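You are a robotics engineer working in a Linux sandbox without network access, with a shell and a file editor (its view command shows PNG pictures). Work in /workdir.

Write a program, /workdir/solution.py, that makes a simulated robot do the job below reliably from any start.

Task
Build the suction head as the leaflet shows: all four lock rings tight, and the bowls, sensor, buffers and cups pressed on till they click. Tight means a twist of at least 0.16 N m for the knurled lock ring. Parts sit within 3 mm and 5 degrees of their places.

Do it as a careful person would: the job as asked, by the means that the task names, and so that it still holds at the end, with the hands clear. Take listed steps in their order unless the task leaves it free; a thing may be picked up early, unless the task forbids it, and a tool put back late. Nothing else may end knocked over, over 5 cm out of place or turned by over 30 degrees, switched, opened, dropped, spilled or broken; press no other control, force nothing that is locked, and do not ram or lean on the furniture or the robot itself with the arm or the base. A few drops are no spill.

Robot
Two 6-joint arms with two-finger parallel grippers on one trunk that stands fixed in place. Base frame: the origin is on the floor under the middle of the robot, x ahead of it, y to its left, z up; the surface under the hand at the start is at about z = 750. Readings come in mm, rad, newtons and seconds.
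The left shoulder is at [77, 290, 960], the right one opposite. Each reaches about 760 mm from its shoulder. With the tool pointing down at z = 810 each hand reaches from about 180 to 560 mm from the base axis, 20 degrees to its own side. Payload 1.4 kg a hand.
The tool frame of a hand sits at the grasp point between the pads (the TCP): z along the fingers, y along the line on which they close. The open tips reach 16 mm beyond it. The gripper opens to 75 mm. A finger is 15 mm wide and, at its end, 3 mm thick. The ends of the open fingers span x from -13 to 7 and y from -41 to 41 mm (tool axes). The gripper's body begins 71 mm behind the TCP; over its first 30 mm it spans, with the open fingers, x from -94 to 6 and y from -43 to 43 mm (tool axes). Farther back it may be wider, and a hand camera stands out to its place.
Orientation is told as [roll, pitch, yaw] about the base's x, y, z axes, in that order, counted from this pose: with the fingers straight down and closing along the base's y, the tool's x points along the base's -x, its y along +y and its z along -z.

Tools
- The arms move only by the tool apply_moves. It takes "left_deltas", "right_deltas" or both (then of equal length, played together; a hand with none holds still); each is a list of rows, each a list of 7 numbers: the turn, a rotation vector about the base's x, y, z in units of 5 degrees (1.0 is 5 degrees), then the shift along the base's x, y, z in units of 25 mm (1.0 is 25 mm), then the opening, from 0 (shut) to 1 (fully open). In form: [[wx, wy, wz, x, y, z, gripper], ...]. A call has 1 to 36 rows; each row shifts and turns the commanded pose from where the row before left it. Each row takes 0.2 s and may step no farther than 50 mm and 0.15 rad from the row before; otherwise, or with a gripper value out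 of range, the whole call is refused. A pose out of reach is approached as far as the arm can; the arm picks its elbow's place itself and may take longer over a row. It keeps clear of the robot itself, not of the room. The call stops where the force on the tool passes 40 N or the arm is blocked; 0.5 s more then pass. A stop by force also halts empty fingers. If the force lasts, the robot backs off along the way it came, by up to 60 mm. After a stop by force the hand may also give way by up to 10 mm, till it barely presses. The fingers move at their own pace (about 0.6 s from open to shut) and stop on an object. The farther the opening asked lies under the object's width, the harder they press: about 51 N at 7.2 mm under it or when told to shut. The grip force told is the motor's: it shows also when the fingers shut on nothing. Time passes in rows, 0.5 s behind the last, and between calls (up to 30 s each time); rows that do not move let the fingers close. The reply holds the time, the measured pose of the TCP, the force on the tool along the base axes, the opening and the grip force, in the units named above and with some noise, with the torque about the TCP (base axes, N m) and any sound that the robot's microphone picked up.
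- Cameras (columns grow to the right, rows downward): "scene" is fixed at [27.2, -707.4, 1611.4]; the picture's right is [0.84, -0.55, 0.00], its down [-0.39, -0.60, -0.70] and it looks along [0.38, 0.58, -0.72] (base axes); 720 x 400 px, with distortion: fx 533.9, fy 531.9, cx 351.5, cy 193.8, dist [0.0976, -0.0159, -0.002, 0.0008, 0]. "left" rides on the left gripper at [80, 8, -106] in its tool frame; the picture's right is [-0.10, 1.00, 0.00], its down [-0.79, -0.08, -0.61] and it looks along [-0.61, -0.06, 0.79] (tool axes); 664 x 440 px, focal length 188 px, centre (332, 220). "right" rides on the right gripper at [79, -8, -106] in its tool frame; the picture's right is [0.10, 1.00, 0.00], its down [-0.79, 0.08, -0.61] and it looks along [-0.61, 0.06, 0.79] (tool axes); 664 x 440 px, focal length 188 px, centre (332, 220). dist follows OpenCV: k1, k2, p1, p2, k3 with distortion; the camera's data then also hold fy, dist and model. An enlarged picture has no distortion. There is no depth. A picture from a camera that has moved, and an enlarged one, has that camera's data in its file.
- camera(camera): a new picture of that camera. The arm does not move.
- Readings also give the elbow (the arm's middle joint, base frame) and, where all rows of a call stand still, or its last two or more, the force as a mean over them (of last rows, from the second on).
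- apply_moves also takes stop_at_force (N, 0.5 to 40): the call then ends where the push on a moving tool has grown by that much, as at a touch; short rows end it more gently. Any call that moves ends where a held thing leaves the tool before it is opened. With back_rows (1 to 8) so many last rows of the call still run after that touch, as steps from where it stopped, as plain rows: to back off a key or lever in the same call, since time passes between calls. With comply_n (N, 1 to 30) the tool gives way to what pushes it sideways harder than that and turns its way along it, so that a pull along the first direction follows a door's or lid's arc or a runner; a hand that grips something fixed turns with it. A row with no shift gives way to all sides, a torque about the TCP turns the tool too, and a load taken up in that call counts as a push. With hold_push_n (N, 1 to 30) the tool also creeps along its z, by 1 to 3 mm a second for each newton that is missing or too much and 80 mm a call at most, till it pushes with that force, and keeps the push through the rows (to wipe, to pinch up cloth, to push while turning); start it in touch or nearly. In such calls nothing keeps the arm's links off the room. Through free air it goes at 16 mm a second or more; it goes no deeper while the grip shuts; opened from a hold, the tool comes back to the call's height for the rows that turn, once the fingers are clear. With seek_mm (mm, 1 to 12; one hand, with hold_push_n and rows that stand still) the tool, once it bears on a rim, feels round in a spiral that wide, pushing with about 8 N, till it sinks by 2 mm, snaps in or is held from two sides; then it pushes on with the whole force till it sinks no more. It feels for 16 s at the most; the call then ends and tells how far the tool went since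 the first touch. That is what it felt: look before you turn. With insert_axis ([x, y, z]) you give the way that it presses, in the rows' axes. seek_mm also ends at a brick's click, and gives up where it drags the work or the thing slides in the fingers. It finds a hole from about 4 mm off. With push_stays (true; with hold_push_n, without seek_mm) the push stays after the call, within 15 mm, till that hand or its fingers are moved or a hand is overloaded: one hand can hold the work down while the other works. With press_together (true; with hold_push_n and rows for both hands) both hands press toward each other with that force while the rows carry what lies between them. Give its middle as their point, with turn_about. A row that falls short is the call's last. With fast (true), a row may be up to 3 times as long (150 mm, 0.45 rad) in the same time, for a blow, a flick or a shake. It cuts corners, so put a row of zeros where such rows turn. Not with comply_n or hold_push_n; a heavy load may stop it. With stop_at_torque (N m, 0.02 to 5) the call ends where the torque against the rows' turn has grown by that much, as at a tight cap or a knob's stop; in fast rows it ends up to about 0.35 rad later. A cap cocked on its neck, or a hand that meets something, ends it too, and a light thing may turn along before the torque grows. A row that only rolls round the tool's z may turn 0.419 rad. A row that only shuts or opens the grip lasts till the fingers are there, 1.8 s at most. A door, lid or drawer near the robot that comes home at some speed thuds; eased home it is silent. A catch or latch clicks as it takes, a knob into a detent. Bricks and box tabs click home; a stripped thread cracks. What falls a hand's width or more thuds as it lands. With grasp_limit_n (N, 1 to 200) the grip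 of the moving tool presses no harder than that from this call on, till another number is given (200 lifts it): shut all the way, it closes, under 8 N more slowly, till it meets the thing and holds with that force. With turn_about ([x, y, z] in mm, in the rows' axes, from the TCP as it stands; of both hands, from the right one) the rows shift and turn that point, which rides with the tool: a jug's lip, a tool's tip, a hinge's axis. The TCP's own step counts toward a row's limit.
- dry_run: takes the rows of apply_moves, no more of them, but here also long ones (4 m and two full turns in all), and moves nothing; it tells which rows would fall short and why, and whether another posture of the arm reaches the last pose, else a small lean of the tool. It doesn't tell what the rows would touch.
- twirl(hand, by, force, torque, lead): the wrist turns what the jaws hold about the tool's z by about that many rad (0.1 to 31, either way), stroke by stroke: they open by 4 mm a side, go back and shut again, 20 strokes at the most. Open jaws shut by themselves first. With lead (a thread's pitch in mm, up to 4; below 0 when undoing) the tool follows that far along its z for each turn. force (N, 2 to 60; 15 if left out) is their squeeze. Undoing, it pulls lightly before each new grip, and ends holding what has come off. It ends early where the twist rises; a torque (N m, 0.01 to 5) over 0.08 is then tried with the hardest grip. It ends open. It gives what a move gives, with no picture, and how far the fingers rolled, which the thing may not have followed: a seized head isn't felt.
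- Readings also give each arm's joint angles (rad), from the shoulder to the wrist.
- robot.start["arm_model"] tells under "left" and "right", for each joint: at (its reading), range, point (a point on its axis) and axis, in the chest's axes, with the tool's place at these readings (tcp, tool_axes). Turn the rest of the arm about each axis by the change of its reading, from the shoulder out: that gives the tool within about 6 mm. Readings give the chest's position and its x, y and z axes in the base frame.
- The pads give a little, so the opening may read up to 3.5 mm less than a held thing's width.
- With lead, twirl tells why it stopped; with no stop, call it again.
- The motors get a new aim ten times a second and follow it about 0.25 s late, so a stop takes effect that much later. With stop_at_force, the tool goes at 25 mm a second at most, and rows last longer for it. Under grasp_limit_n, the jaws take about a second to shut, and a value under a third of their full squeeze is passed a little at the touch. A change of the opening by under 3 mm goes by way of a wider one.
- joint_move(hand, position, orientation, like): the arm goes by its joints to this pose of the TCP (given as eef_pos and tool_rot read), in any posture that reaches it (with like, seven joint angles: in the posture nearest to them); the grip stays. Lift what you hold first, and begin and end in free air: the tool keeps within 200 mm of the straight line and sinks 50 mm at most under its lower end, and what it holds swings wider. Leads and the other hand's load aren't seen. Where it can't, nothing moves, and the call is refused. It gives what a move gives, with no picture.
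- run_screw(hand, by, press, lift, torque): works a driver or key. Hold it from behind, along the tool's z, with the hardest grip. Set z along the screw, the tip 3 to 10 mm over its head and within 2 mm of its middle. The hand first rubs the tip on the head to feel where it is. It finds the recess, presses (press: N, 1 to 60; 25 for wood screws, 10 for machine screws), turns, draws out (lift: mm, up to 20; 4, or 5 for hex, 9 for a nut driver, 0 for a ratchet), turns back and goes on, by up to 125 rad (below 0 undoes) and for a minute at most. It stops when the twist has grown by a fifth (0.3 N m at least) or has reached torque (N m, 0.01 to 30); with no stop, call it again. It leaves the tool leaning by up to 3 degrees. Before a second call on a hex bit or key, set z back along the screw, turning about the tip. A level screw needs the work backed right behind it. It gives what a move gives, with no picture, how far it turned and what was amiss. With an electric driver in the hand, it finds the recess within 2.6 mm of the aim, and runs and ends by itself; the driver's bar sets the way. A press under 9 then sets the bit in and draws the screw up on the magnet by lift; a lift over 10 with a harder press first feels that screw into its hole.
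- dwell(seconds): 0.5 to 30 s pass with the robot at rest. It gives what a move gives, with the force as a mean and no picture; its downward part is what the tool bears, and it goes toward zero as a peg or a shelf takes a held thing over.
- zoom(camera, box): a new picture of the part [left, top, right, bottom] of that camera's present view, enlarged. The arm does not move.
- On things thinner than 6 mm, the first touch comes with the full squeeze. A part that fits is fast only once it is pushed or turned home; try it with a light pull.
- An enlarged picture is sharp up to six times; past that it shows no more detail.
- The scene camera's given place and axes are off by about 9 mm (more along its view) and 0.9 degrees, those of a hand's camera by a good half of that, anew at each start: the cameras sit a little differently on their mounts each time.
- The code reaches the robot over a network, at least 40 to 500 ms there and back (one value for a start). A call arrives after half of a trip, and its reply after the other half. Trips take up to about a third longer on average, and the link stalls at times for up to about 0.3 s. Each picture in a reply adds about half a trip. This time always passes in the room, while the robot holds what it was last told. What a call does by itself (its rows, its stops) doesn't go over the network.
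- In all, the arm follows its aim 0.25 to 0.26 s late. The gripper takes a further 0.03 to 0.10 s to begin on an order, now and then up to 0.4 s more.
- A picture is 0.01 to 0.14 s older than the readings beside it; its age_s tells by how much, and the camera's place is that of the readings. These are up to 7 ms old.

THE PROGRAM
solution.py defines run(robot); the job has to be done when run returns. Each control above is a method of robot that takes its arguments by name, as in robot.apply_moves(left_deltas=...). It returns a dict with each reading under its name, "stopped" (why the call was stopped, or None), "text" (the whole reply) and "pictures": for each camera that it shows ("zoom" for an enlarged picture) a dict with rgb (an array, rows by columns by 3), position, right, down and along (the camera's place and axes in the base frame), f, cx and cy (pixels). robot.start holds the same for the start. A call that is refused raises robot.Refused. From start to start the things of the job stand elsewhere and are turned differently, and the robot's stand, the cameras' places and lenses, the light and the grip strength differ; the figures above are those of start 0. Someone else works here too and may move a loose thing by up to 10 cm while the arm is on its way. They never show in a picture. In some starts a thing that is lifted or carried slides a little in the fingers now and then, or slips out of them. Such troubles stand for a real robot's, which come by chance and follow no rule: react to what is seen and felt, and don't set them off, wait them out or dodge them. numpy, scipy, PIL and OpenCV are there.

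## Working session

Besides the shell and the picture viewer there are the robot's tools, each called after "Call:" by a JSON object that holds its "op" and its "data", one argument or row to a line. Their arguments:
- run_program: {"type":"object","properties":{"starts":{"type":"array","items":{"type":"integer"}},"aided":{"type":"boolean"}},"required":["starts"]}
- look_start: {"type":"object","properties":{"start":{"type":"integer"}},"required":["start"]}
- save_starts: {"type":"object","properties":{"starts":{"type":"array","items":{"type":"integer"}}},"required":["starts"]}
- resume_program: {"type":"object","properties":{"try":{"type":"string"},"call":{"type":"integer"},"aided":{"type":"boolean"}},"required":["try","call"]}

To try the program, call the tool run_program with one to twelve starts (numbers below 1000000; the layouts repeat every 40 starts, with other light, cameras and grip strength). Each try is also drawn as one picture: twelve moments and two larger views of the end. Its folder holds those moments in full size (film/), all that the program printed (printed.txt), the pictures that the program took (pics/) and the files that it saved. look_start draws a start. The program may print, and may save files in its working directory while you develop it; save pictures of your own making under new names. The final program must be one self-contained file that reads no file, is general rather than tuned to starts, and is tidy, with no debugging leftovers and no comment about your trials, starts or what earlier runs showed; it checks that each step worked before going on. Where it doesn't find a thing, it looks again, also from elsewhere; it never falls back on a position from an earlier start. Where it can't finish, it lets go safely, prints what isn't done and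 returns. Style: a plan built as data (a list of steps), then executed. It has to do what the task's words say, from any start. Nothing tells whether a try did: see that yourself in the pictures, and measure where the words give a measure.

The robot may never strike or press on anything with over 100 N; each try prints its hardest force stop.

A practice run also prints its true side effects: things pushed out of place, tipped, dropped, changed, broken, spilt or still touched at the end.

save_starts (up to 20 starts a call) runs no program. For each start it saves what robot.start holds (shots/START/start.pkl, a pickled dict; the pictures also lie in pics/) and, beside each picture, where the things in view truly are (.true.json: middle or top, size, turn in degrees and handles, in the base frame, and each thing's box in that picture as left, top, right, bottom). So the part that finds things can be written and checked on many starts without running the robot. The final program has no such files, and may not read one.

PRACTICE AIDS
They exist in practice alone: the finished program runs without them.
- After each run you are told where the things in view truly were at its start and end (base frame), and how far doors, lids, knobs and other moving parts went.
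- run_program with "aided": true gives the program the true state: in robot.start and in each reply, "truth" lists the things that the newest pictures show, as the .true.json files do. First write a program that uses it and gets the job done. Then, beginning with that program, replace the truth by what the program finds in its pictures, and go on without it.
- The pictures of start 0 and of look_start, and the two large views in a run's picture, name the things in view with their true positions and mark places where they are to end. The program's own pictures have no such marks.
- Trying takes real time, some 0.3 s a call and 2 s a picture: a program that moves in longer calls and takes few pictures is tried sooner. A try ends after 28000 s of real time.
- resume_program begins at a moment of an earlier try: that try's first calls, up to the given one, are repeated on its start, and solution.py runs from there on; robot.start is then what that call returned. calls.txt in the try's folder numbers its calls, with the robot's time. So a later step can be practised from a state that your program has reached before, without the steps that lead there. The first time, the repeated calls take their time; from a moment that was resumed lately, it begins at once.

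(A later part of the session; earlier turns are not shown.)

```bash
cd /workdir; cat src/e_room.py src/f_arm.py
```

```text
# ---------------------------------------------------------------- keeping clear

class Solid:
    """A box, or a cylinder about its z, with these half sizes."""

    def __init__(self, pose, half, cylinder=False):
        self.pose, self.half, self.cylinder = pose, np.asarray(half, float), cylinder
        self.reach = np.abs(pose[:3, :3]) @ self.half

    @classmethod
    def box(cls, corners, frame=np.eye(4)):
        corners = np.asarray(corners, float)
        return cls(frame @ pose_of(place=corners.mean(0)), (corners[1] - corners[0]) / 2)

    @classmethod
    def rod(cls, foot, axis, radius, length):
        pose = pose_of(frame_along(axis), np.asarray(foot) + axis * length / 2)
        return cls(pose, [radius, radius, length / 2], True)

    @property
    def corners(self):
        signs = np.array([(x, y, z) for x in (-1, 1) for y in (-1, 1) for z in (-1, 1)])
        return carry(self.pose, signs * self.half)

    def distance(self, points):
        local = np.abs((points - self.pose[:3, 3]) @ self.pose[:3, :3])
        if self.cylinder:
            local = np.c_[np.hypot(local[:, 0], local[:, 1]), local[:, 2]]
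        beyond = local - self.half[-local.shape[1]:]
        return np.linalg.norm(np.maximum(beyond, 0), axis=1) + np.minimum(beyond.max(1), 0)


def clearance(solids, centres, radii, enough=30.0):
    """The least gap between each set of balls (sets, balls, 3) and the solids, up to enough."""
    flat, sizes = centres.reshape(-1, 3), np.tile(radii, len(centres))
    gaps = np.full(len(flat), enough)
    bottoms = flat[:, 2] - sizes - enough
    for solid in solids:
        near = np.flatnonzero(bottoms < solid.pose[2, 3] + solid.reach[2])
        for axis in (1, 0):
            apart = np.abs(flat[near, axis] - solid.pose[axis, 3]) - sizes[near]
            near = near[apart < solid.reach[axis] + enough]
        gaps[near] = np.minimum(gaps[near], solid.distance(flat[near]) - sizes[near])
    return gaps.reshape(centres.shape[:2]).min(1)


def fixture_solids():
    solids = [Solid.box([[TABLE_FRONT, -1000, -60], [1000, 1000, TABLE_Z]]), Solid.box(MAT),
              Solid.box(BAR), Solid.box([[-66, -126, 0], [66, 126, PLATE_Z]])]
    return solids + post_solids()


def post_solids():
    solids = [Solid.rod((x, y, 0), Z, 5, 12) for x, y in PINS]
    solids += [Solid.rod((x, y, PLATE_Z), Z, 4, STEM_HEIGHT) for x, y in STEMS]
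    for x, y in SEATS:
        solids += [Solid.rod((x, y, PLATE_Z), Z, 13, 7), Solid.rod((x, y, PLATE_Z), Z, 4, 20)]
    return solids


@cache
def hand_balls(opening):
    """Balls (x, y, z, radius) in the tool frame that stand for the hand, with room to spare
    where it is far from the fingertips."""
    balls = []
    for z in (16, 12, 7, 2, -4, -10, -18, -27, -36, -46, -58):
        back, thick = max(z - 25, -98), np.interp(z, [-55, -10, 16], [23, 8, 3])
        spare = np.interp(z, [-60, -5], [4, 0])
        for x in np.linspace(back, 7, int((7 - back) / (5.5 + 1.5 * spare)) + 2):
            balls += [(x, side * (opening / 2 + y), z, spare) for side in (-1, 1) for y in (0, thick)]
    wide = max(43, opening / 2 + 23) - 13
    balls += [(x, y, -86, 20) for x in np.linspace(-81, -7, 6) for y in np.linspace(-wide, wide, 6)]
    balls += [(-44, 0, z, 38) for z in (-115, -145, -175)]
    balls += [(x, 0, -112, 14) for x in (10, 30, 50, 70)]
    balls += [(88, 0, -120, 27)]
    return np.array(balls, float)


# ---------------------------------------------------------------- moving an arm

class Arm:
    """One arm, moved in the mat's frame with its joints' friction made up for."""

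    FULL_OPENING = 75.0
    FRICTION = np.array([0.0055, 0.013, 0.013, 0.008, 0.006, 0.006])
    STIFFNESS = np.array([80, 80, 80, 10, 10, 10])  # N m per rad
    DEAD_BAND = np.array([0.0015, 0.001, 0.001, 0.0015, 0.0025, 0.003])

    def __init__(self, robot, hand, mat):
        self.robot, self.hand = robot, hand
        self.side = 1 if hand == "left" else -1
        self.chain = Chain(robot.start, hand)
        self.reading = self.chain.zero
        self.sides, self.snapped = np.zeros(6), False
        self.take(robot.start)
        self.command, self.adrift = self.chain.forward(self.reading)[0], False
        shot = robot.start["pictures"][hand]
        self.lens = {"f": shot["f"], "middle": np.array([shot["cx"], shot["cy"]]),
                     "size": np.array(shot["rgb"].shape[1::-1])}
        self.calibration = Calibration(self.chain, inverse(self.command) @ camera_pose(shot), inverse(mat))
        self.opening = self.FULL_OPENING
        self.lead = np.array([-self.FRICTION, self.FRICTION])
        self.held = self.grasp = self.hold = None
        self.intent, self.spoilt = None, []

    # ---- readings

    def take(self, reply):
        """Keep the readings of a reply."""
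        rotation = Rotation.from_euler("xyz", reply[self.hand + "_tool_rot"]).as_matrix() @ TOOL_DOWN
        joints = self.chain.solve(pose_of(rotation, reply[self.hand + "_eef_pos"]))
        told = np.array(reply[self.hand + "_joint angles"])[Chain.JOINTS]
        joints = joints if np.abs(joints - told).max() < 0.03 else told
        self.sides = np.clip(self.sides + (joints - self.reading) / 0.003, -1, 1)
        self.reading = joints
        self.width = reply[self.hand + "_gripper_width"]
        self.snapped |= "snap" in reply["text"]
        self.reply = reply
        return reply

    @property
    def pose(self):
        return self.calibration.tool(self.reading, self.sides)

    @property
    def load(self):
        """Where the held part's foot is."""
        return carry(self.pose, self.hold[:3, 3])

    @property
    def holding(self):
        return bool(self.held) and abs(self.width - GRIPS[self.held.kind][0] + 1.5) < 4

    @property
    def foot(self):
        return carry(self.calibration.base, self.chain.points[0])

    # ---- where it can go

    def ease(self, joints):
        """How far the joints are from their limits and from a straight elbow; below 0 out of reach."""
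        room = np.minimum(joints - self.chain.limits[:, 0], self.chain.limits[:, 1] - joints).min(-1)
        return np.nan_to_num(np.minimum(room - 0.04, joints[..., 2] - self.chain.straight - 0.25), nan=-1)

    def clearance(self, joints, solids, opening=None, enough=30.0):
        """The gap that the arm, its hand and its load leave to the solids in each of these postures.
        The robot also keeps the hand off its deck as it reads the hand's place."""
        tool, points, _ = self.chain.forward(joints + self.calibration.state[Calibration.OFFSET])
        base, stand = self.calibration.base, self.calibration.stand
        balls = hand_balls(round(opening or max(self.opening, self.width)))
        hand = balls[balls[:, 0] < 9]
        as_read = carry(self.chain.forward(joints)[0], hand[:, :3])
        own = clearance([Solid.box(ROBOT_DECK + [[-4], [4]])], as_read, hand[:, 3], enough)
        if self.held and opening is None:
            balls = np.r_[balls, np.pad(carry(self.hold, self.held.shape.hull), ((0, 0), (0, 1)))]
        links = [points[:, 3] + share * (points[:, 2] - points[:, 3]) for share in (0, 0.25, 0.5, 1)]
        links = carry(base, np.stack(links + [points[:, 4]], 1))
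        centres = np.concatenate([carry(base @ tool, balls[:, :3]), links], 1)
        body = [Solid.box(ROBOT_DECK, stand)] + [Solid.rod(foot, Z, 60, 200) for foot in carry(stand, SHOULDERS)]
        return np.minimum(own, clearance(solids + body, centres, np.r_[balls[:, 3], [52] * 5], enough))

    def way_up(self, tools):
        """The way out of tool poses for each mm of height: straight up, but close
        to the deck also away from it, as far as that lies between the fingers."""
        stand = self.calibration.stand
        local = (tools[..., :3, 3] - stand[:3, 3]) @ stand[:3, :3]
        near = ramp(local[..., :1] - ROBOT_DECK[1, 0], 55, 30) * (np.abs(local[..., 1:2]) < ROBOT_DECK[1, 1] + 30)
        closing = unit(tools[..., :3, 1] * [1, 1, 0])
        return Z + 0.5 * near * (stand[:3, 0] - closing * (closing @ stand[:3, :1]))

    def raised(self, joints, height):
        """A posture with the tool this high, drawn in toward the foot as far as that needs."""
        pose = self.calibration.rough_tool(joints)
        inward = unit((self.foot - pose[:3, 3]) * [1, 1, 0])
        lift = max(height - self.calibration.tool(joints, self.sides)[2, 3], 0)
        options = self.calibration.rough_joints(shifted(pose, lift * Z + np.arange(0, 200, 10)[:, None] * inward))
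        return options[np.argmax(self.ease(options) > 0)] if (self.ease(options) > 0).any() else joints

    def sampled(self, waypoints, spacing):
        """Postures along straight runs of the joints, about this far apart at the hand."""
        path = [waypoints[0]]
        for start, end in zip(waypoints, waypoints[1:]):
            poses = self.chain.forward(np.linspace(start, end, 6))[0]
            length = sum(max(np.linalg.norm(step[:3]), 300 * np.linalg.norm(step[3:]))
                         for step in map(step_between, poses, poses[1:]))
            path += list(np.linspace(start, end, int(length / spacing) + 2)[1:]) if length > 0.5 else []

    def ways_to(self, goal):
        """Waypoints to a posture: straight, then over ever greater heights, then by chance detours."""
        start, generator = self.reading, np.random.default_rng(0)
        yield [start, goal]
        lifted = [(self.raised(start, height), self.raised(goal, height)) for height in (70, 110, 150, 190, 240)]
        for first, last in lifted:
            yield [start, first, last, goal]
        for _ in range(150):
            first, last = (lifted[generator.integers(5)][end] for end in (0, 1))
            via = first + (last - first) * generator.random() + 0.35 * generator.standard_normal(6)
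            if self.ease(via) > 0:
                yield [start, first, via, last, goal]

    def route(self, goal, solids):
        """Waypoints to a posture that keep clear of the solids, or None."""
        gaps = self.clearance(np.array([self.reading, goal]), solids)
        best = (-14, None)
        for number, waypoints in enumerate(self.ways_to(goal)):
            path = self.sampled(waypoints, 10)
            along = np.arange(len(path)) * 2.0
            wanted = np.minimum(np.minimum(gaps[0] - 3 + along, gaps[1] - 3 + along[::-1]), 24)
            spare = (self.clearance(path, solids) - wanted).min()
            best = max(best, (spare, waypoints), key=lambda pair: pair[0])
            if best[0] >= (0 if number < 5 else -7):
                break
        return best[1]

    def behind_deck(self, points, eye, room=0):
        """Whether the robot's own deck, with this room around it, hides each point from an eye."""
        back = inverse(self.calibration.stand)
        return crosses_box(carry(back, points), carry(back, eye), ROBOT_DECK + [[0, -room, 0], [room] * 3])

    # ---- moving

    def send(self, commands, **options):
        """Play rows through these commanded joint angles."""
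        rows, last, stretch = [], self.command, 3 if options.get("fast") else 1
        for pose in self.chain.forward(np.clip(commands, *(self.chain.limits + [0.03, -0.03]).T))[0]:
            step = step_between(last, pose)
            count = int(max(np.linalg.norm(step[:3]) / 48, np.linalg.norm(step[3:]) / 0.145) / stretch) + 1
            row = [*step[3:] / count / (5 * DEG), *step[:3] / count / 25, self.opening / self.FULL_OPENING]
            rows += [[float(value) for value in row]] * count
            last = pose
        for first in range(0, len(rows), 36):
            self.take(self.robot.apply_moves(**{self.hand + "_deltas": rows[first:first + 36]}, **options))
            if self.reply["stopped"]:
                self.command, self.adrift = self.chain.forward(self.reading)[0], True
                return self.reply
            if "out of reach" in self.reply["text"]:
                print('  SHORT', REC.n)  # DEV
                self.reset_command()
                if np.linalg.norm(last[:3, 3] - self.command[:3, 3]) > 12:
                    raise Trouble("the arm does not get there")
                return self.reply
        self.command = last
        return self.reply

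    def follow(self, path, learn=False, **options):
        """Go through joint readings, each joint led by as much as its friction holds it back.
        With learn, the path ends in free air and tells how far that is."""
        commands, at, way, run = [], self.reading, np.zeros(6), np.zeros(6)
        for joints in path:
            going = np.abs(joints - at) > self.DEAD_BAND
            run = np.where(going, joints - at + run * (np.sign(joints - at) == way), run)
            way, at = np.sign(run), np.where(going, joints, at)
            commands.append(at + np.where(way > 0, self.lead[1], np.where(way < 0, self.lead[0], self.lead.mean(0))))
        stopped = self.send(commands, **options)["stopped"]
        if stopped and "torque grew" not in stopped:
            raise Trouble("the arm was " + stopped, self.pose[:3, 3])
        clear = np.abs(run) > 0.006
        self.sides = np.where(clear, way, self.sides)
        if learn:
            short = np.clip(at - self.reading, -0.008, 0.008) * clear
            self.lead += short * np.where(np.array([[-1], [1]]) == way, 0.35, 0.2)
        return stopped

    def travel(self, goal, solids):
        """Go to a posture through free air."""
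        if self.adrift:
            self.reset_command()
        waypoints = self.route(goal, solids)
        if not waypoints:
            raise Trouble("no free way for the arm")
        path = self.sampled(waypoints, 4)
        last = len(path) - 1
        marks, at = [], 0
        while at < last:
            at += max(1, min(10, 3 + at, (last - at + 1) // 2))
            marks.append(at)
        self.follow(path[marks] if marks else [goal], learn=len(marks) > 2)

    def land(self, pose, start, point, within=0.7, tries=4):
        """Bring the tool to a pose from this offset, till a point of it is exact across that way.

        Slow corrections would only stick and slip, so each try is a new brisk approach in
        which every joint moves.
        """
        way = unit(start)
        for attempt in range(tries):
            goal = self.calibration.joints(pose, self.sides)
            back = goal - self.calibration.joints(shifted(pose, -start), self.sides)
            back = np.where(back < 0, -1, 1) * np.maximum(np.abs(back), 0.011)
            goal = self.calibration.joints(pose, -np.sign(back))
            self.follow([goal + back, goal + back, goal + back / 2, goal, goal], learn=True)
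            miss = carry(self.pose, point) - carry(pose, point)
            print('  land', miss)  # DEV
            if np.linalg.norm(miss - way * (miss @ way)) < within * (1 + 0.25 * attempt):
                break

    def line(self, shift, step):
        """Postures that shift the tool straight from where it is, as far as the arm reaches."""
        shifts = np.linspace(0, 1, int(np.linalg.norm(shift) / step) + 2)[1:, None] * shift
        path = self.calibration.rough_joints(shifted(self.calibration.rough_tool(self.reading), shifts))
        able = self.ease(path) > min(self.ease(self.reading), -0.1) - 0.03
        return path[able] if able[0] else self.reading[None]

    def slide(self, shift, step=6.0):
        self.follow(self.line(shift, step))

    def descend(self, height, way=Z):
        """Lower the tool straight to a height."""
        self.slide((height - self.pose[2, 3]) * way)
        if self.pose[2, 3] > height + 1.5:
            self.slide((height - self.pose[2, 3]) * way)

    def rise(self, height):
        """Lift the hand till its fingertips and what they hold are at this height."""
        points = np.r_[finger_corners(self.width, 1), finger_corners(self.width, -1)]
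        points = np.r_[points, carry(self.hold, self.held.shape.hull)] if self.held else points
        lift = height - carry(self.pose, points)[:, 2].min()
        if lift > 2:
            heights = self.pose[2, 3] + np.linspace(0, lift, int(lift / 20) + 2)
            path = np.array([self.raised(self.reading, z) for z in heights])
            self.follow(path[1:])

    def grip(self, opening, **options):
        """Move the fingers alone."""
        self.opening = float(np.clip(opening, 0, self.FULL_OPENING))
        rows = [[0, 0, 0, 0, 0, 0, self.opening / self.FULL_OPENING]]
        return self.take(self.robot.apply_moves(**{self.hand + "_deltas": rows}, **options))

    def push(self, start, depth, force):
        """Press straight down from a pose, by up to this depth, and ease off again.
        Each joint is led by as much as it gives under its share of the load, so that nothing is pushed aside."""
        ends = [self.calibration.joints(shifted(start, -way * Z)) for way in (0, depth)]
        tool, points, axes = self.chain.forward(ends[0])
        torques = np.cross(axes, carry(tool, self.hold[:3, 3]) - points) @ Z * -force / 1000
        ends[1] += torques * (1 / self.STIFFNESS + self.calibration.state[Calibration.SAG])
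        before = self.pose  # DEV
        self.send([*np.linspace(*ends, 9), *[ends[1]] * 3])
        print('  pushed', force, self.load - PLATE_Z * Z, step_between(before, self.pose)[3:] * 57, self.snapped, self.reply[self.hand + '_force'], self.reply[self.hand + '_ft_torque'], self.reply['stopped'] or '')  # DEV
        self.relax()
        print('  eased', self.load - PLATE_Z * Z, self.reply[self.hand + '_force'])  # DEV

    def relax(self):
        """Command the arm to where it is, so that it presses on nothing."""
        self.send([self.reading, self.reading])

    def reset_command(self):
        """Make the robot's commanded pose the measured one.  Rows count from that pose,
        and it is in doubt after a move that fell short or a stop of either arm."""
        self.command, self.adrift = self.chain.forward(self.reading)[0], True
        angles = Rotation.from_matrix(self.command[:3, :3] @ TOOL_DOWN).as_euler("xyz")
        posture = list(self.reply[self.hand + "_joint angles"])
        self.take(self.robot.joint_move(hand=self.hand, position=self.command[:3, 3].tolist(),
                                        orientation=angles.tolist(), like=posture))
        self.adrift = False

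    # ---- looking

    def postures_to_see(self, eye, target):
        """Postures that put the camera at the eye with the target in its free view, the easiest first."""
        mount = self.calibration.mount
        sight = frame_along(unit(target - eye)) @ turn(np.arange(24)[:, None] * 15 * DEG * Z)
        rotations = sight @ turn(12 * DEG * Y)
        joints = self.calibration.rough_joints(pose_of(rotations, eye - rotations @ mount[:3, 3]))
        joints = joints[self.ease(joints) > 0]
        return joints[np.argsort(np.abs(joints[:, 5]) + np.abs(joints[:, 4] - np.pi / 2))]

    def picture(self, points=None, margin=0.0):
        """A view of these points, enlarged as far as they allow; the whole view without points."""
        if points is None:
            shot = self.robot.camera(camera=self.hand)["pictures"][self.hand]
        else:
            local = carry(inverse(self.pose @ self.calibration.mount), np.reshape(points, (-1, 3)))
            depth = np.maximum(local[:, 2:], 20)
            pixels = self.lens["middle"] + self.lens["f"] * local[:, :2] / depth
            room = self.lens["f"] * margin / depth
            size = self.lens["size"]
            low, high = np.clip((pixels - room).min(0), 0, size), np.clip((pixels + room).max(0), 0, size)
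            half = size / 2 * np.clip(((high - low) / size).max(), 1 / 6, 0.99)
            middle = np.clip((low + high) / 2, half + 0.01, size - half - 0.01)
            box = [float(value) for value in (*(middle - half), *(middle + half))]
            shot = self.robot.zoom(camera=self.hand, box=box)["pictures"]["zoom"]
        return View(shot, self.pose @ self.calibration.mount)

    def hide_hand(self, view, depth=-100):
        """Leave the hand out of a view's fits, as far as its fingers lie before this depth along the tool's x."""
        for side in (-1, 1):
            view.hide(np.maximum(finger_corners(self.width, side), [depth, -100, -100]), 3, self.calibration.mount)
        view.hide(HAND_CORNERS, 3, self.calibration.mount)

    def find_fingers(self):
        """Take pictures of the fingers till one tells how the camera sits on the hand."""
        tips = [(x, y, z) for x, z in ((7, 19), (7, -35)) for y in (-48, 48)]
        for _ in range(3):
            if self.calibration.find_fingers(self.picture(carry(self.pose, tips), 9), self.width):
                break
```

```bash
cd /workdir; cat src/g_bench.py src/h_grasp.py
```

```text
# ---------------------------------------------------------------- the bench

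class Bench:
    """Both arms, and what is known of the room."""

    STATIONS = [(-185, 65), (20, 65), (20, 195), (-185, 195), (-185, 325), (20, 325), (20, 445), (-185, 445)]

    def __init__(self, robot):
        mat = find_mat(robot.start["pictures"].values())
        self.arms = [Arm(robot, hand, mat) for hand in ("left", "right")]
        self.leaflet = leaflet_solid()
        self.parts, self.refuted = [], []
        self.working, self.eager = self.arms[1], False
        for arm in self.arms:
            arm.find_fingers()
            self.look(arm)

    def solids(self, without=None):
        return fixture_solids() + [self.leaflet] + [part.solid for part in self.parts if part is not without]

    def airspace(self, arm):
        """What a travelling arm keeps clear of: also all the room that a loose part may stand in."""
        return self.solids(arm.held) + [Solid.box([[-1000, -1000, -500], [1000, 1000, 48]])]

    def park(self, arm):
        swing = turn(arm.side * 70 * DEG * Z)
        place = arm.chain.points[0] * [1, 1, 0] + swing @ [240, 0, 1000]
        arm.travel(arm.chain.solve(pose_of(swing @ TOOL_DOWN, place)), self.airspace(arm))

    def travel(self, arm, goal):
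        """Move an arm through the air, with the other one out of its way."""
        if self.working is not arm:
            self.park(self.arms[arm is self.arms[0]])
            self.working, arm.adrift = arm, True
        arm.travel(goal, self.airspace(arm))

    # ---- looking

    def look(self, arm, points=None, margin=0.0):
        """A picture whose pose is fitted to the fixture, if that shows in it."""
        view = arm.picture(points, margin)
        arm.hide_hand(view)
        view.hide_box(ROBOT_DECK + [[-5], [5]], arm.calibration.stand)
        view.bare = view.hidden.copy()
        if arm.held:
            arm.held.pose = arm.pose @ arm.hold
        for part in self.parts:
            part.hide_in([view])
        view.located = arm.calibration.locate(view, arm.reading, arm.sides)
        view.uncover(view.bare)
        dev_view(arm, view)  # DEV
        return view

    def viewpoint(self, arm, target, distance, leans=(15, 25, 35, 45, 55, 65), swings=(0, 25, -25), room=28):
        """A posture from which the arm's camera sees a target, with this room past the robot's deck, or None.
        The leans are from the vertical, the swings from the way to the arm's foot."""
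        toward = np.arctan2(*(arm.foot - target)[1::-1])
        for lean in leans:
            for swing in swings:
                eye = target + distance * (np.cos(lean * DEG) * Z + np.sin(lean * DEG) * level(toward + swing * DEG))
                options = arm.postures_to_see(eye, target)[:6]
                if len(options) and not arm.behind_deck(target, eye, room):
                    options = options[arm.clearance(options, self.airspace(arm)) > 12]
                    if len(options) and arm.route(options[0], self.airspace(arm)):
                        return options[0]
        return None

    def aim(self, target, distances, arm=None, **ways):
        """Point a camera at a target: this arm's if it can, else the nearest arm's that can.
        Gives that arm, or None."""
        arms = sorted(self.arms, key=lambda each: np.linalg.norm(each.foot - target)
                      - 120 * (each is self.working) - 1000 * (each is arm))
        for options in (ways, {"leans": range(5, 70, 10), "swings": np.arange(12) * 30, "room": 0}):
            for distance in distances:
                for each in arms:
                    found = self.viewpoint(each, target, distance, **options)
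                    if found is not None:
                        self.travel(each, found)
                        return each
        return None

    def overviews(self, sights, **ways):
        """Whole and enlarged views of the ground around places; sights pairs each with an arm and a swing."""
        wholes, tiles = [], []
        for target, arm, swing in sights:
            arm = self.aim(target, (270, 350, 450), arm, swings=swing + np.array([0, 25, -25]), **ways)
            if arm:
                wholes.append(self.look(arm))
                across = wholes[-1].pose[:3, 0] * 200, wholes[-1].pose[:3, 1] * 125
                tiles.append(self.look(arm, [target + side * way for side in (-1, 1) for way in across]))
        return wholes, tiles

    def survey(self, swing=0, margin=0):
        """Look over the whole bench for the leaflet and the parts."""
        wholes, tiles = self.overviews([(np.array([x, y * arm.side, 0.0]) * (1 + margin / 400), arm, swing)
                                        for arm in self.arms for x, y in self.STATIONS])
        if not any(view.located for view in wholes):
            raise Trouble("the base plate is not to be seen")
        if not self.parts:
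            self.leaflet = leaflet_solid(wholes)
        wholes.clear()
        self.take_stock(tiles, AREA + [[0, -margin], [margin, margin]], 0)

    def look_around(self, place):
        """See anew what lies around a place."""
        centre = np.clip(place * [1, 1, 0], [*AREA[0] + 40, 0], [*AREA[1] - 40, 0])
        tiles = self.overviews([(centre, None, swing) for swing in (70, 0, -70)], leans=(30, 20, 40, 50))[1]
        self.take_stock(tiles, np.maximum(centre[:2] + [[-156], [156]], [AREA[0, 0], -np.inf]), 1)

    def take_stock(self, views, area, strays):
        """Forget the loose parts that the views show to be gone, and find those that are missing,
        and so many more of each kind, which may have come from elsewhere."""
        for part in self.loose():
            seen = views_of(views, part.middle)
            if len(seen) > 1 and (area[0] < part.middle[:2]).all() and (part.middle[:2] < area[1]).all():
                self.unmask(part, seen)
                if part.shape.search(seen, part.pose, (0.7, 0), rounds=2)[1] < SURE:
                    self.parts.remove(part)
                for view in seen:
                    view.uncover(view.bare)
        wanted = {kind: max(count - sum(part.kind == kind for part in self.parts), 0) + strays * bool(self.loose(kind))
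                  for kind, count in COUNTS.items()}
        found = find_parts(views, wanted, self.parts, self.refuted, self.leaflet, area, self.eager)
        for part in found: print('  found', part.kind, part.middle, part.axis, part.plain)  # DEV
        self.parts += found

    def forget(self, part):
        """Drop a part that is not where it was thought to be."""
        self.parts.remove(part)
        self.refuted.append(part)

    def part_at(self, kind, site):
        """The part of this kind that stands at a site, or None."""
        return next((part for part in self.parts if part.kind == kind and part.axis[2] > 0.95
                     and np.hypot(*(part.pose[:2, 3] - site)) < 6), None)

    def loose(self, kind=None):
        return [part for part in self.parts if not part.fitted and kind in (None, part.kind)]

    def unmask(self, part, views):
        """Hide in the views all that stands in front of a part, and nothing else."""
        for view in views:
            view.uncover(view.bare)
            if Solid.box(LABEL).distance(part.middle[None])[0] < 50 and part.axis[2] < 0.98:
                view.hide(Solid.box(LABEL).corners, 1)
            depth = np.linalg.norm(part.middle - view.eye)
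            for other in self.parts:
                if other is not part and np.linalg.norm(other.middle - view.eye) < depth and not (
                        other.fitted and np.hypot(*(other.middle - part.middle)[:2]) < 5):
                    other.hide_in([view])

    def confirm(self, arm, part, margin):
        """Refine a loose part's pose by a close view.  Tells if it is still there, unless the deck hides it."""
        view = self.look(arm, part.middle, margin)
        if arm.behind_deck(part.hull, view.eye, 6).mean() > 0.4:
            return True
        self.unmask(part, [view])
        shape, tilt = part.shape, 0.015 * (part.axis[2] < 0.999) + 1e-4
        near, score = shape.search([view], part.pose, (1.3, 0), rounds=3)
        pose = shape.fit([view], near, np.diag([0.9, 0.9, 0.4, tilt, tilt, tilt]) ** 2, part.pose)
        print('  confirm', part.kind, round(score, 2), pose[:3, 3], 'moved', pose[:3, 3] - part.pose[:3, 3])  # DEV
        dev_part([view], shape, pose, 'confirm')  # DEV
        part.plain = score > SURE and np.linalg.norm(pose[:3, 3] - part.pose[:3, 3]) < 4
        if part.plain:
            part.pose = pose if tilt > 0.01 else pose_of(place=pose[:3, 3])
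        return part.plain

    def inspect(self, part):
        """Look at a loose part from two sides to see how it lies."""
        views, arm, shape = [], None, part.shape
        for side in (1, -1):
            swings = side * np.array([50, 70, 30, 100, 130, 10])
            arm = self.aim(part.middle, (180, 240, 330, 450), arm, leans=(35, 25, 45, 15, 55), swings=swings)
            if not arm:
                raise Trouble(f"no camera can be pointed at the {part.kind}")
            self.look(arm)
            views.append(self.look(arm, part.middle, 34 + 0.55 * shape.length))
        self.unmask(part, views)
        pose, score = shape.search(views, shape.placed(part.middle, Z), (5.0, 0), True)
        bands = [*np.array_split(all_axes(240), 8), *np.array_split(shape.lying_axes(48), 2)]
        rough = sorted((best_guess(views, shape, part.middle, band, 9) for band in bands), key=lambda guess: -guess[1])
        leaning, better = max((shape.search(views, guess, (1.8, 7 * DEG), True, 6)
                               for guess, _ in rough[:3] + [(part.pose, 0)]), key=lambda guess: guess[1])
        print('  inspect', part.kind, round(score, 2), round(better, 2), leaning[:3, 2])  # DEV
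        tilt = 1e-4
        if better > score + 0.04 and (leaning[2, 2] < 0.98 or not on_open_mat(part.middle)):
            pose, score, tilt = leaning, better, 0.05
        pose = shape.fit(views, pose, np.diag([3, 3, 0.4 + 12 * tilt, tilt, tilt, tilt]) ** 2)
        dev_part(views, shape, pose, 'inspect')  # DEV
        if score < SURE + 0.15 * (tilt > 0.01 and not self.eager):
            self.forget(part)
            raise Trouble(f"the {part.kind} is gone from its place", part.middle)
        part.pose, part.plain = pose if tilt > 0.01 else pose_of(place=pose[:3, 3]), True

    def height_of(self, arm, part, highest):
        """How high over the plate an upright part's foot is seen at its site; None if it is not seen there."""
        view, shape = self.look(arm, part.hull, 22), part.shape
        self.unmask(part, [view])
        lifts = np.arange(-4, highest + PLATE_Z - part.pose[2, 3] + 4, 0.5)
        shifts = np.array([(x, y, z) for x in (-0.6, 0, 0.6) for y in (-0.6, 0, 0.6) for z in lifts])
        scores = shape.score([view], (part.middle + shifts)[None], Z[None])[0]
        best = np.argmax(scores - 0.04 * (np.abs(shifts[:, 2]) > 2))
        pose = shape.fit([view], shifted(part.pose, shifts[best]),
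                         np.diag([0.3, 0.3, 5, 0.002, 0.002, 0.002]) ** 2, part.pose)
        print('  height', part.kind, round(scores[best], 2), pose[:3, 3] - PLATE_Z * Z)  # DEV
        dev_part([view], shape, pose, 'height')  # DEV
        return pose[2, 3] - PLATE_Z if scores[best] > SURE else None
# ---------------------------------------------------------------- planning grips

GRIPS = {"spring": (14.5, (16, 13, 20)), "ring": (26, (10, 12)), "filter": (20, (14, 18)), "bowl": (33, (24, 18)),
         "sensor": (18, (42, 32, 50)), "buffer": (18, (36, 28, 44)), "cup": (40, (33, 35))}
PADS = np.array([(0, 0, 10), (3, 0, 13), (-3, 0, 13)])


def hold_at(tilt, height, pad=PADS[0]):
    """A part's pose in the tool frame when its axis crosses this point of the pads at this height,
    with the hand tilted from that axis toward its camera's side."""
    rotation = turn(-tilt * DEG * Y) @ TOOL_DOWN
    return inverse(pose_of(rotation, height * Z - rotation @ pad))


@cache
def holds_of(kind):
    """All the ways to hold a part, and what each of them costs."""
    ways = [(hold_at(tilt, height, pad), abs(tilt - 10) / 50 + 0.3 * rank + 0.8 * (order > 0))
            for tilt in range(-170, 181, 10)
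            for rank, height in enumerate(GRIPS[kind][1]) for order, pad in enumerate(PADS)]
    return tuple(np.array(column) for column in zip(*ways))


def posture_costs(arm, tools, rise, opening, solids, slack=0.0, picking=False):
    """What it costs the arm to have its tool at each of these poses and to lift it by rise.
    With a slack of 1, the margins that a plan keeps are used up.  Poses that have failed cost more."""
    costs = np.full(tools.shape[:-2], np.inf)
    way = arm.way_up(tools) if picking else Z
    low, high = (arm.calibration.rough_joints(shifted(tools, lift * way)) for lift in (4, rise))
    ease = np.minimum(arm.ease(low), arm.ease(high))
    able = (ease > 0.03 - 0.08 * slack) & (tools[..., 2, 2] < -0.25 + 0.1 * slack)
    if able.any():
        near = [solid for solid in solids if solid.distance(tools[able][:1, :3, 3])[0] < 330]
        gaps = arm.clearance(low[able], near, opening, 14.0)
        free = gaps > 5.5 - 3.5 * slack
        for joints in (high, (2 * low + high) / 3):
            gaps[free] = np.minimum(gaps[free], arm.clearance(joints[able][free], [], opening, 14.0))
        costs[able] = np.where(gaps > 5.5 - 3.5 * slack, 4 * ramp(gaps, 12, 2) + 2.3 * ramp(ease[able], 0.35, -0.05)
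                               + 0.2 * np.abs(low[able][:, 5]), np.inf)
    eyes = tools[..., :3, :3] @ arm.calibration.mount[:3, 3] + tools[..., :3, 3]
    costs += sum(1.5 * arm.behind_deck(tools[..., :3, 3] - 15 * Z, eyes + lift * way, 6) for lift in (0, 50))
    for pose in arm.spoilt:
        costs += 3 * ((np.linalg.norm(tools[..., :3, 3] - pose[:3, 3], axis=-1) < 25)
                      & ((tools[..., :3, :3] * pose[:3, :3]).sum((-1, -2)) > 1 + 2 * np.cos(35 * DEG)))
    return costs


def spun(pose, count):
    """A part's pose in so many clockwise turns about its axis."""
    turns = turn(np.arange(count)[:, None] * -2 * np.pi / count * Z)
    return pose_of(frame_toward(pose[:3, 2], Z + 1e-3 * X) @ turns, pose[:3, 3])


class Stop:
    """A pose at which a part may be taken or left, with each arm's best tool pose for each hold."""

    def __init__(self, bench, part, pose, rise=60, room=7, slack=0.0, picking=False):
        self.pose, self.rise, self.opening = pose, rise, GRIPS[part.kind][0] + 2 * room
        tools = spun(pose, 24) @ inverse(holds_of(part.kind)[0])[:, None]
        costs = np.array([posture_costs(arm, tools, rise, self.opening, bench.solids(part), slack, picking)
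                          for arm in bench.arms])
        self.costs, self.tools = costs.min(2), tools[np.arange(len(tools)), costs.argmin(2)]


@dataclass
class Move:
    """One carry of a part by one arm."""
    cost: float
    arm: Arm
    hold: np.ndarray
    start: Stop
    tool: np.ndarray
    end: Stop


def best_move(bench, kind, starts, end):
    holds, costs = holds_of(kind)
    totals = np.array([start.costs + end.costs + costs for start in starts])
    totals += np.array([[0.4 * (arm is not bench.working)] for arm in bench.arms])
    first, arm, hold = np.unravel_index(np.argmin(totals), totals.shape)
    return Move(totals.min(), bench.arms[arm], holds[hold], starts[first], starts[first].tools[arm, hold], end)


def free_spots(bench, part, toward):
    """Places on the open mat with room around them, those on the way to a point first."""
    spots = np.array([(x, y, 0) for x in range(-170, 61, 38) for y in range(-370, 371, 37)], float)
    room = clearance(bench.solids(part)[2:], (spots + 8 * Z)[:, None], [0], 60.0)
    spots = spots[(room > part.shape.radius + 20) & [on_open_mat(spot, part.shape.radius + 14) for spot in spots]]
    detours = np.linalg.norm(spots - part.middle, axis=1) ** 2 + np.linalg.norm(spots - toward, axis=1) ** 2
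    kept = []
    for spot in spots[np.argsort(detours)]:
        if all(np.linalg.norm(spot - other) > 60 for other in kept):
            kept.append(spot)
    return kept


def plan_move(bench, part, goal):
    """The next carry that brings a part toward the goal: there at once, or by way of
    a spot on the mat where it is stood up or, if it cannot be, laid down another way."""
    shape = part.shape
    poses = [part.pose]
    if part.kind in ("spring", "filter") and part.axis[2] < 0.9:
        poses.append(shape.placed(part.middle, -part.axis))
    starts = [Stop(bench, part, pose, picking=True) for pose in poses]
    if min(start.costs.min() for start in starts) == np.inf:
        starts = [Stop(bench, part, pose, 40, 4.5, 1.0, True) for pose in poses]
    direct = best_move(bench, part.kind, starts, goal)
    if direct.cost < np.inf:
        return direct
    onward, routes = [(goal, 0)], []
    for spot in free_spots(bench, part, goal.pose[:3, 3]):
        stand = Stop(bench, part, pose_of(place=spot), room=5)
        rest, first = (best_move(bench, part.kind, *ends) for ends in (([stand], goal), (starts, stand)))
        onward.append((stand, rest.cost + 5))
        routes += [(first.cost + rest.cost, first)] if first.cost + rest.cost < np.inf else []
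        if len(routes) >= 4:
            break
    for spot in [] if routes else free_spots(bench, part, part.middle)[:8]:
        axes = shape.lying_axes(8)
        for centre, axis in zip(shape.resting(np.tile(spot, (8, 1, 1)), axes)[:, 0], axes):
            bed = Stop(bench, part, shape.placed(centre, axis), room=5)
            first = best_move(bench, part.kind, starts, bed)
            rest = min(best_move(bench, part.kind, [bed], stop).cost + further for stop, further in onward)
            routes += [(first.cost + rest, first)] if first.cost + rest < np.inf else []
        if len(routes) >= 4:
            break
    if not routes:
        raise Trouble(f"no way to grip the {part.kind}", part.middle)
    return min(routes, key=lambda route: route[0])[1]
```

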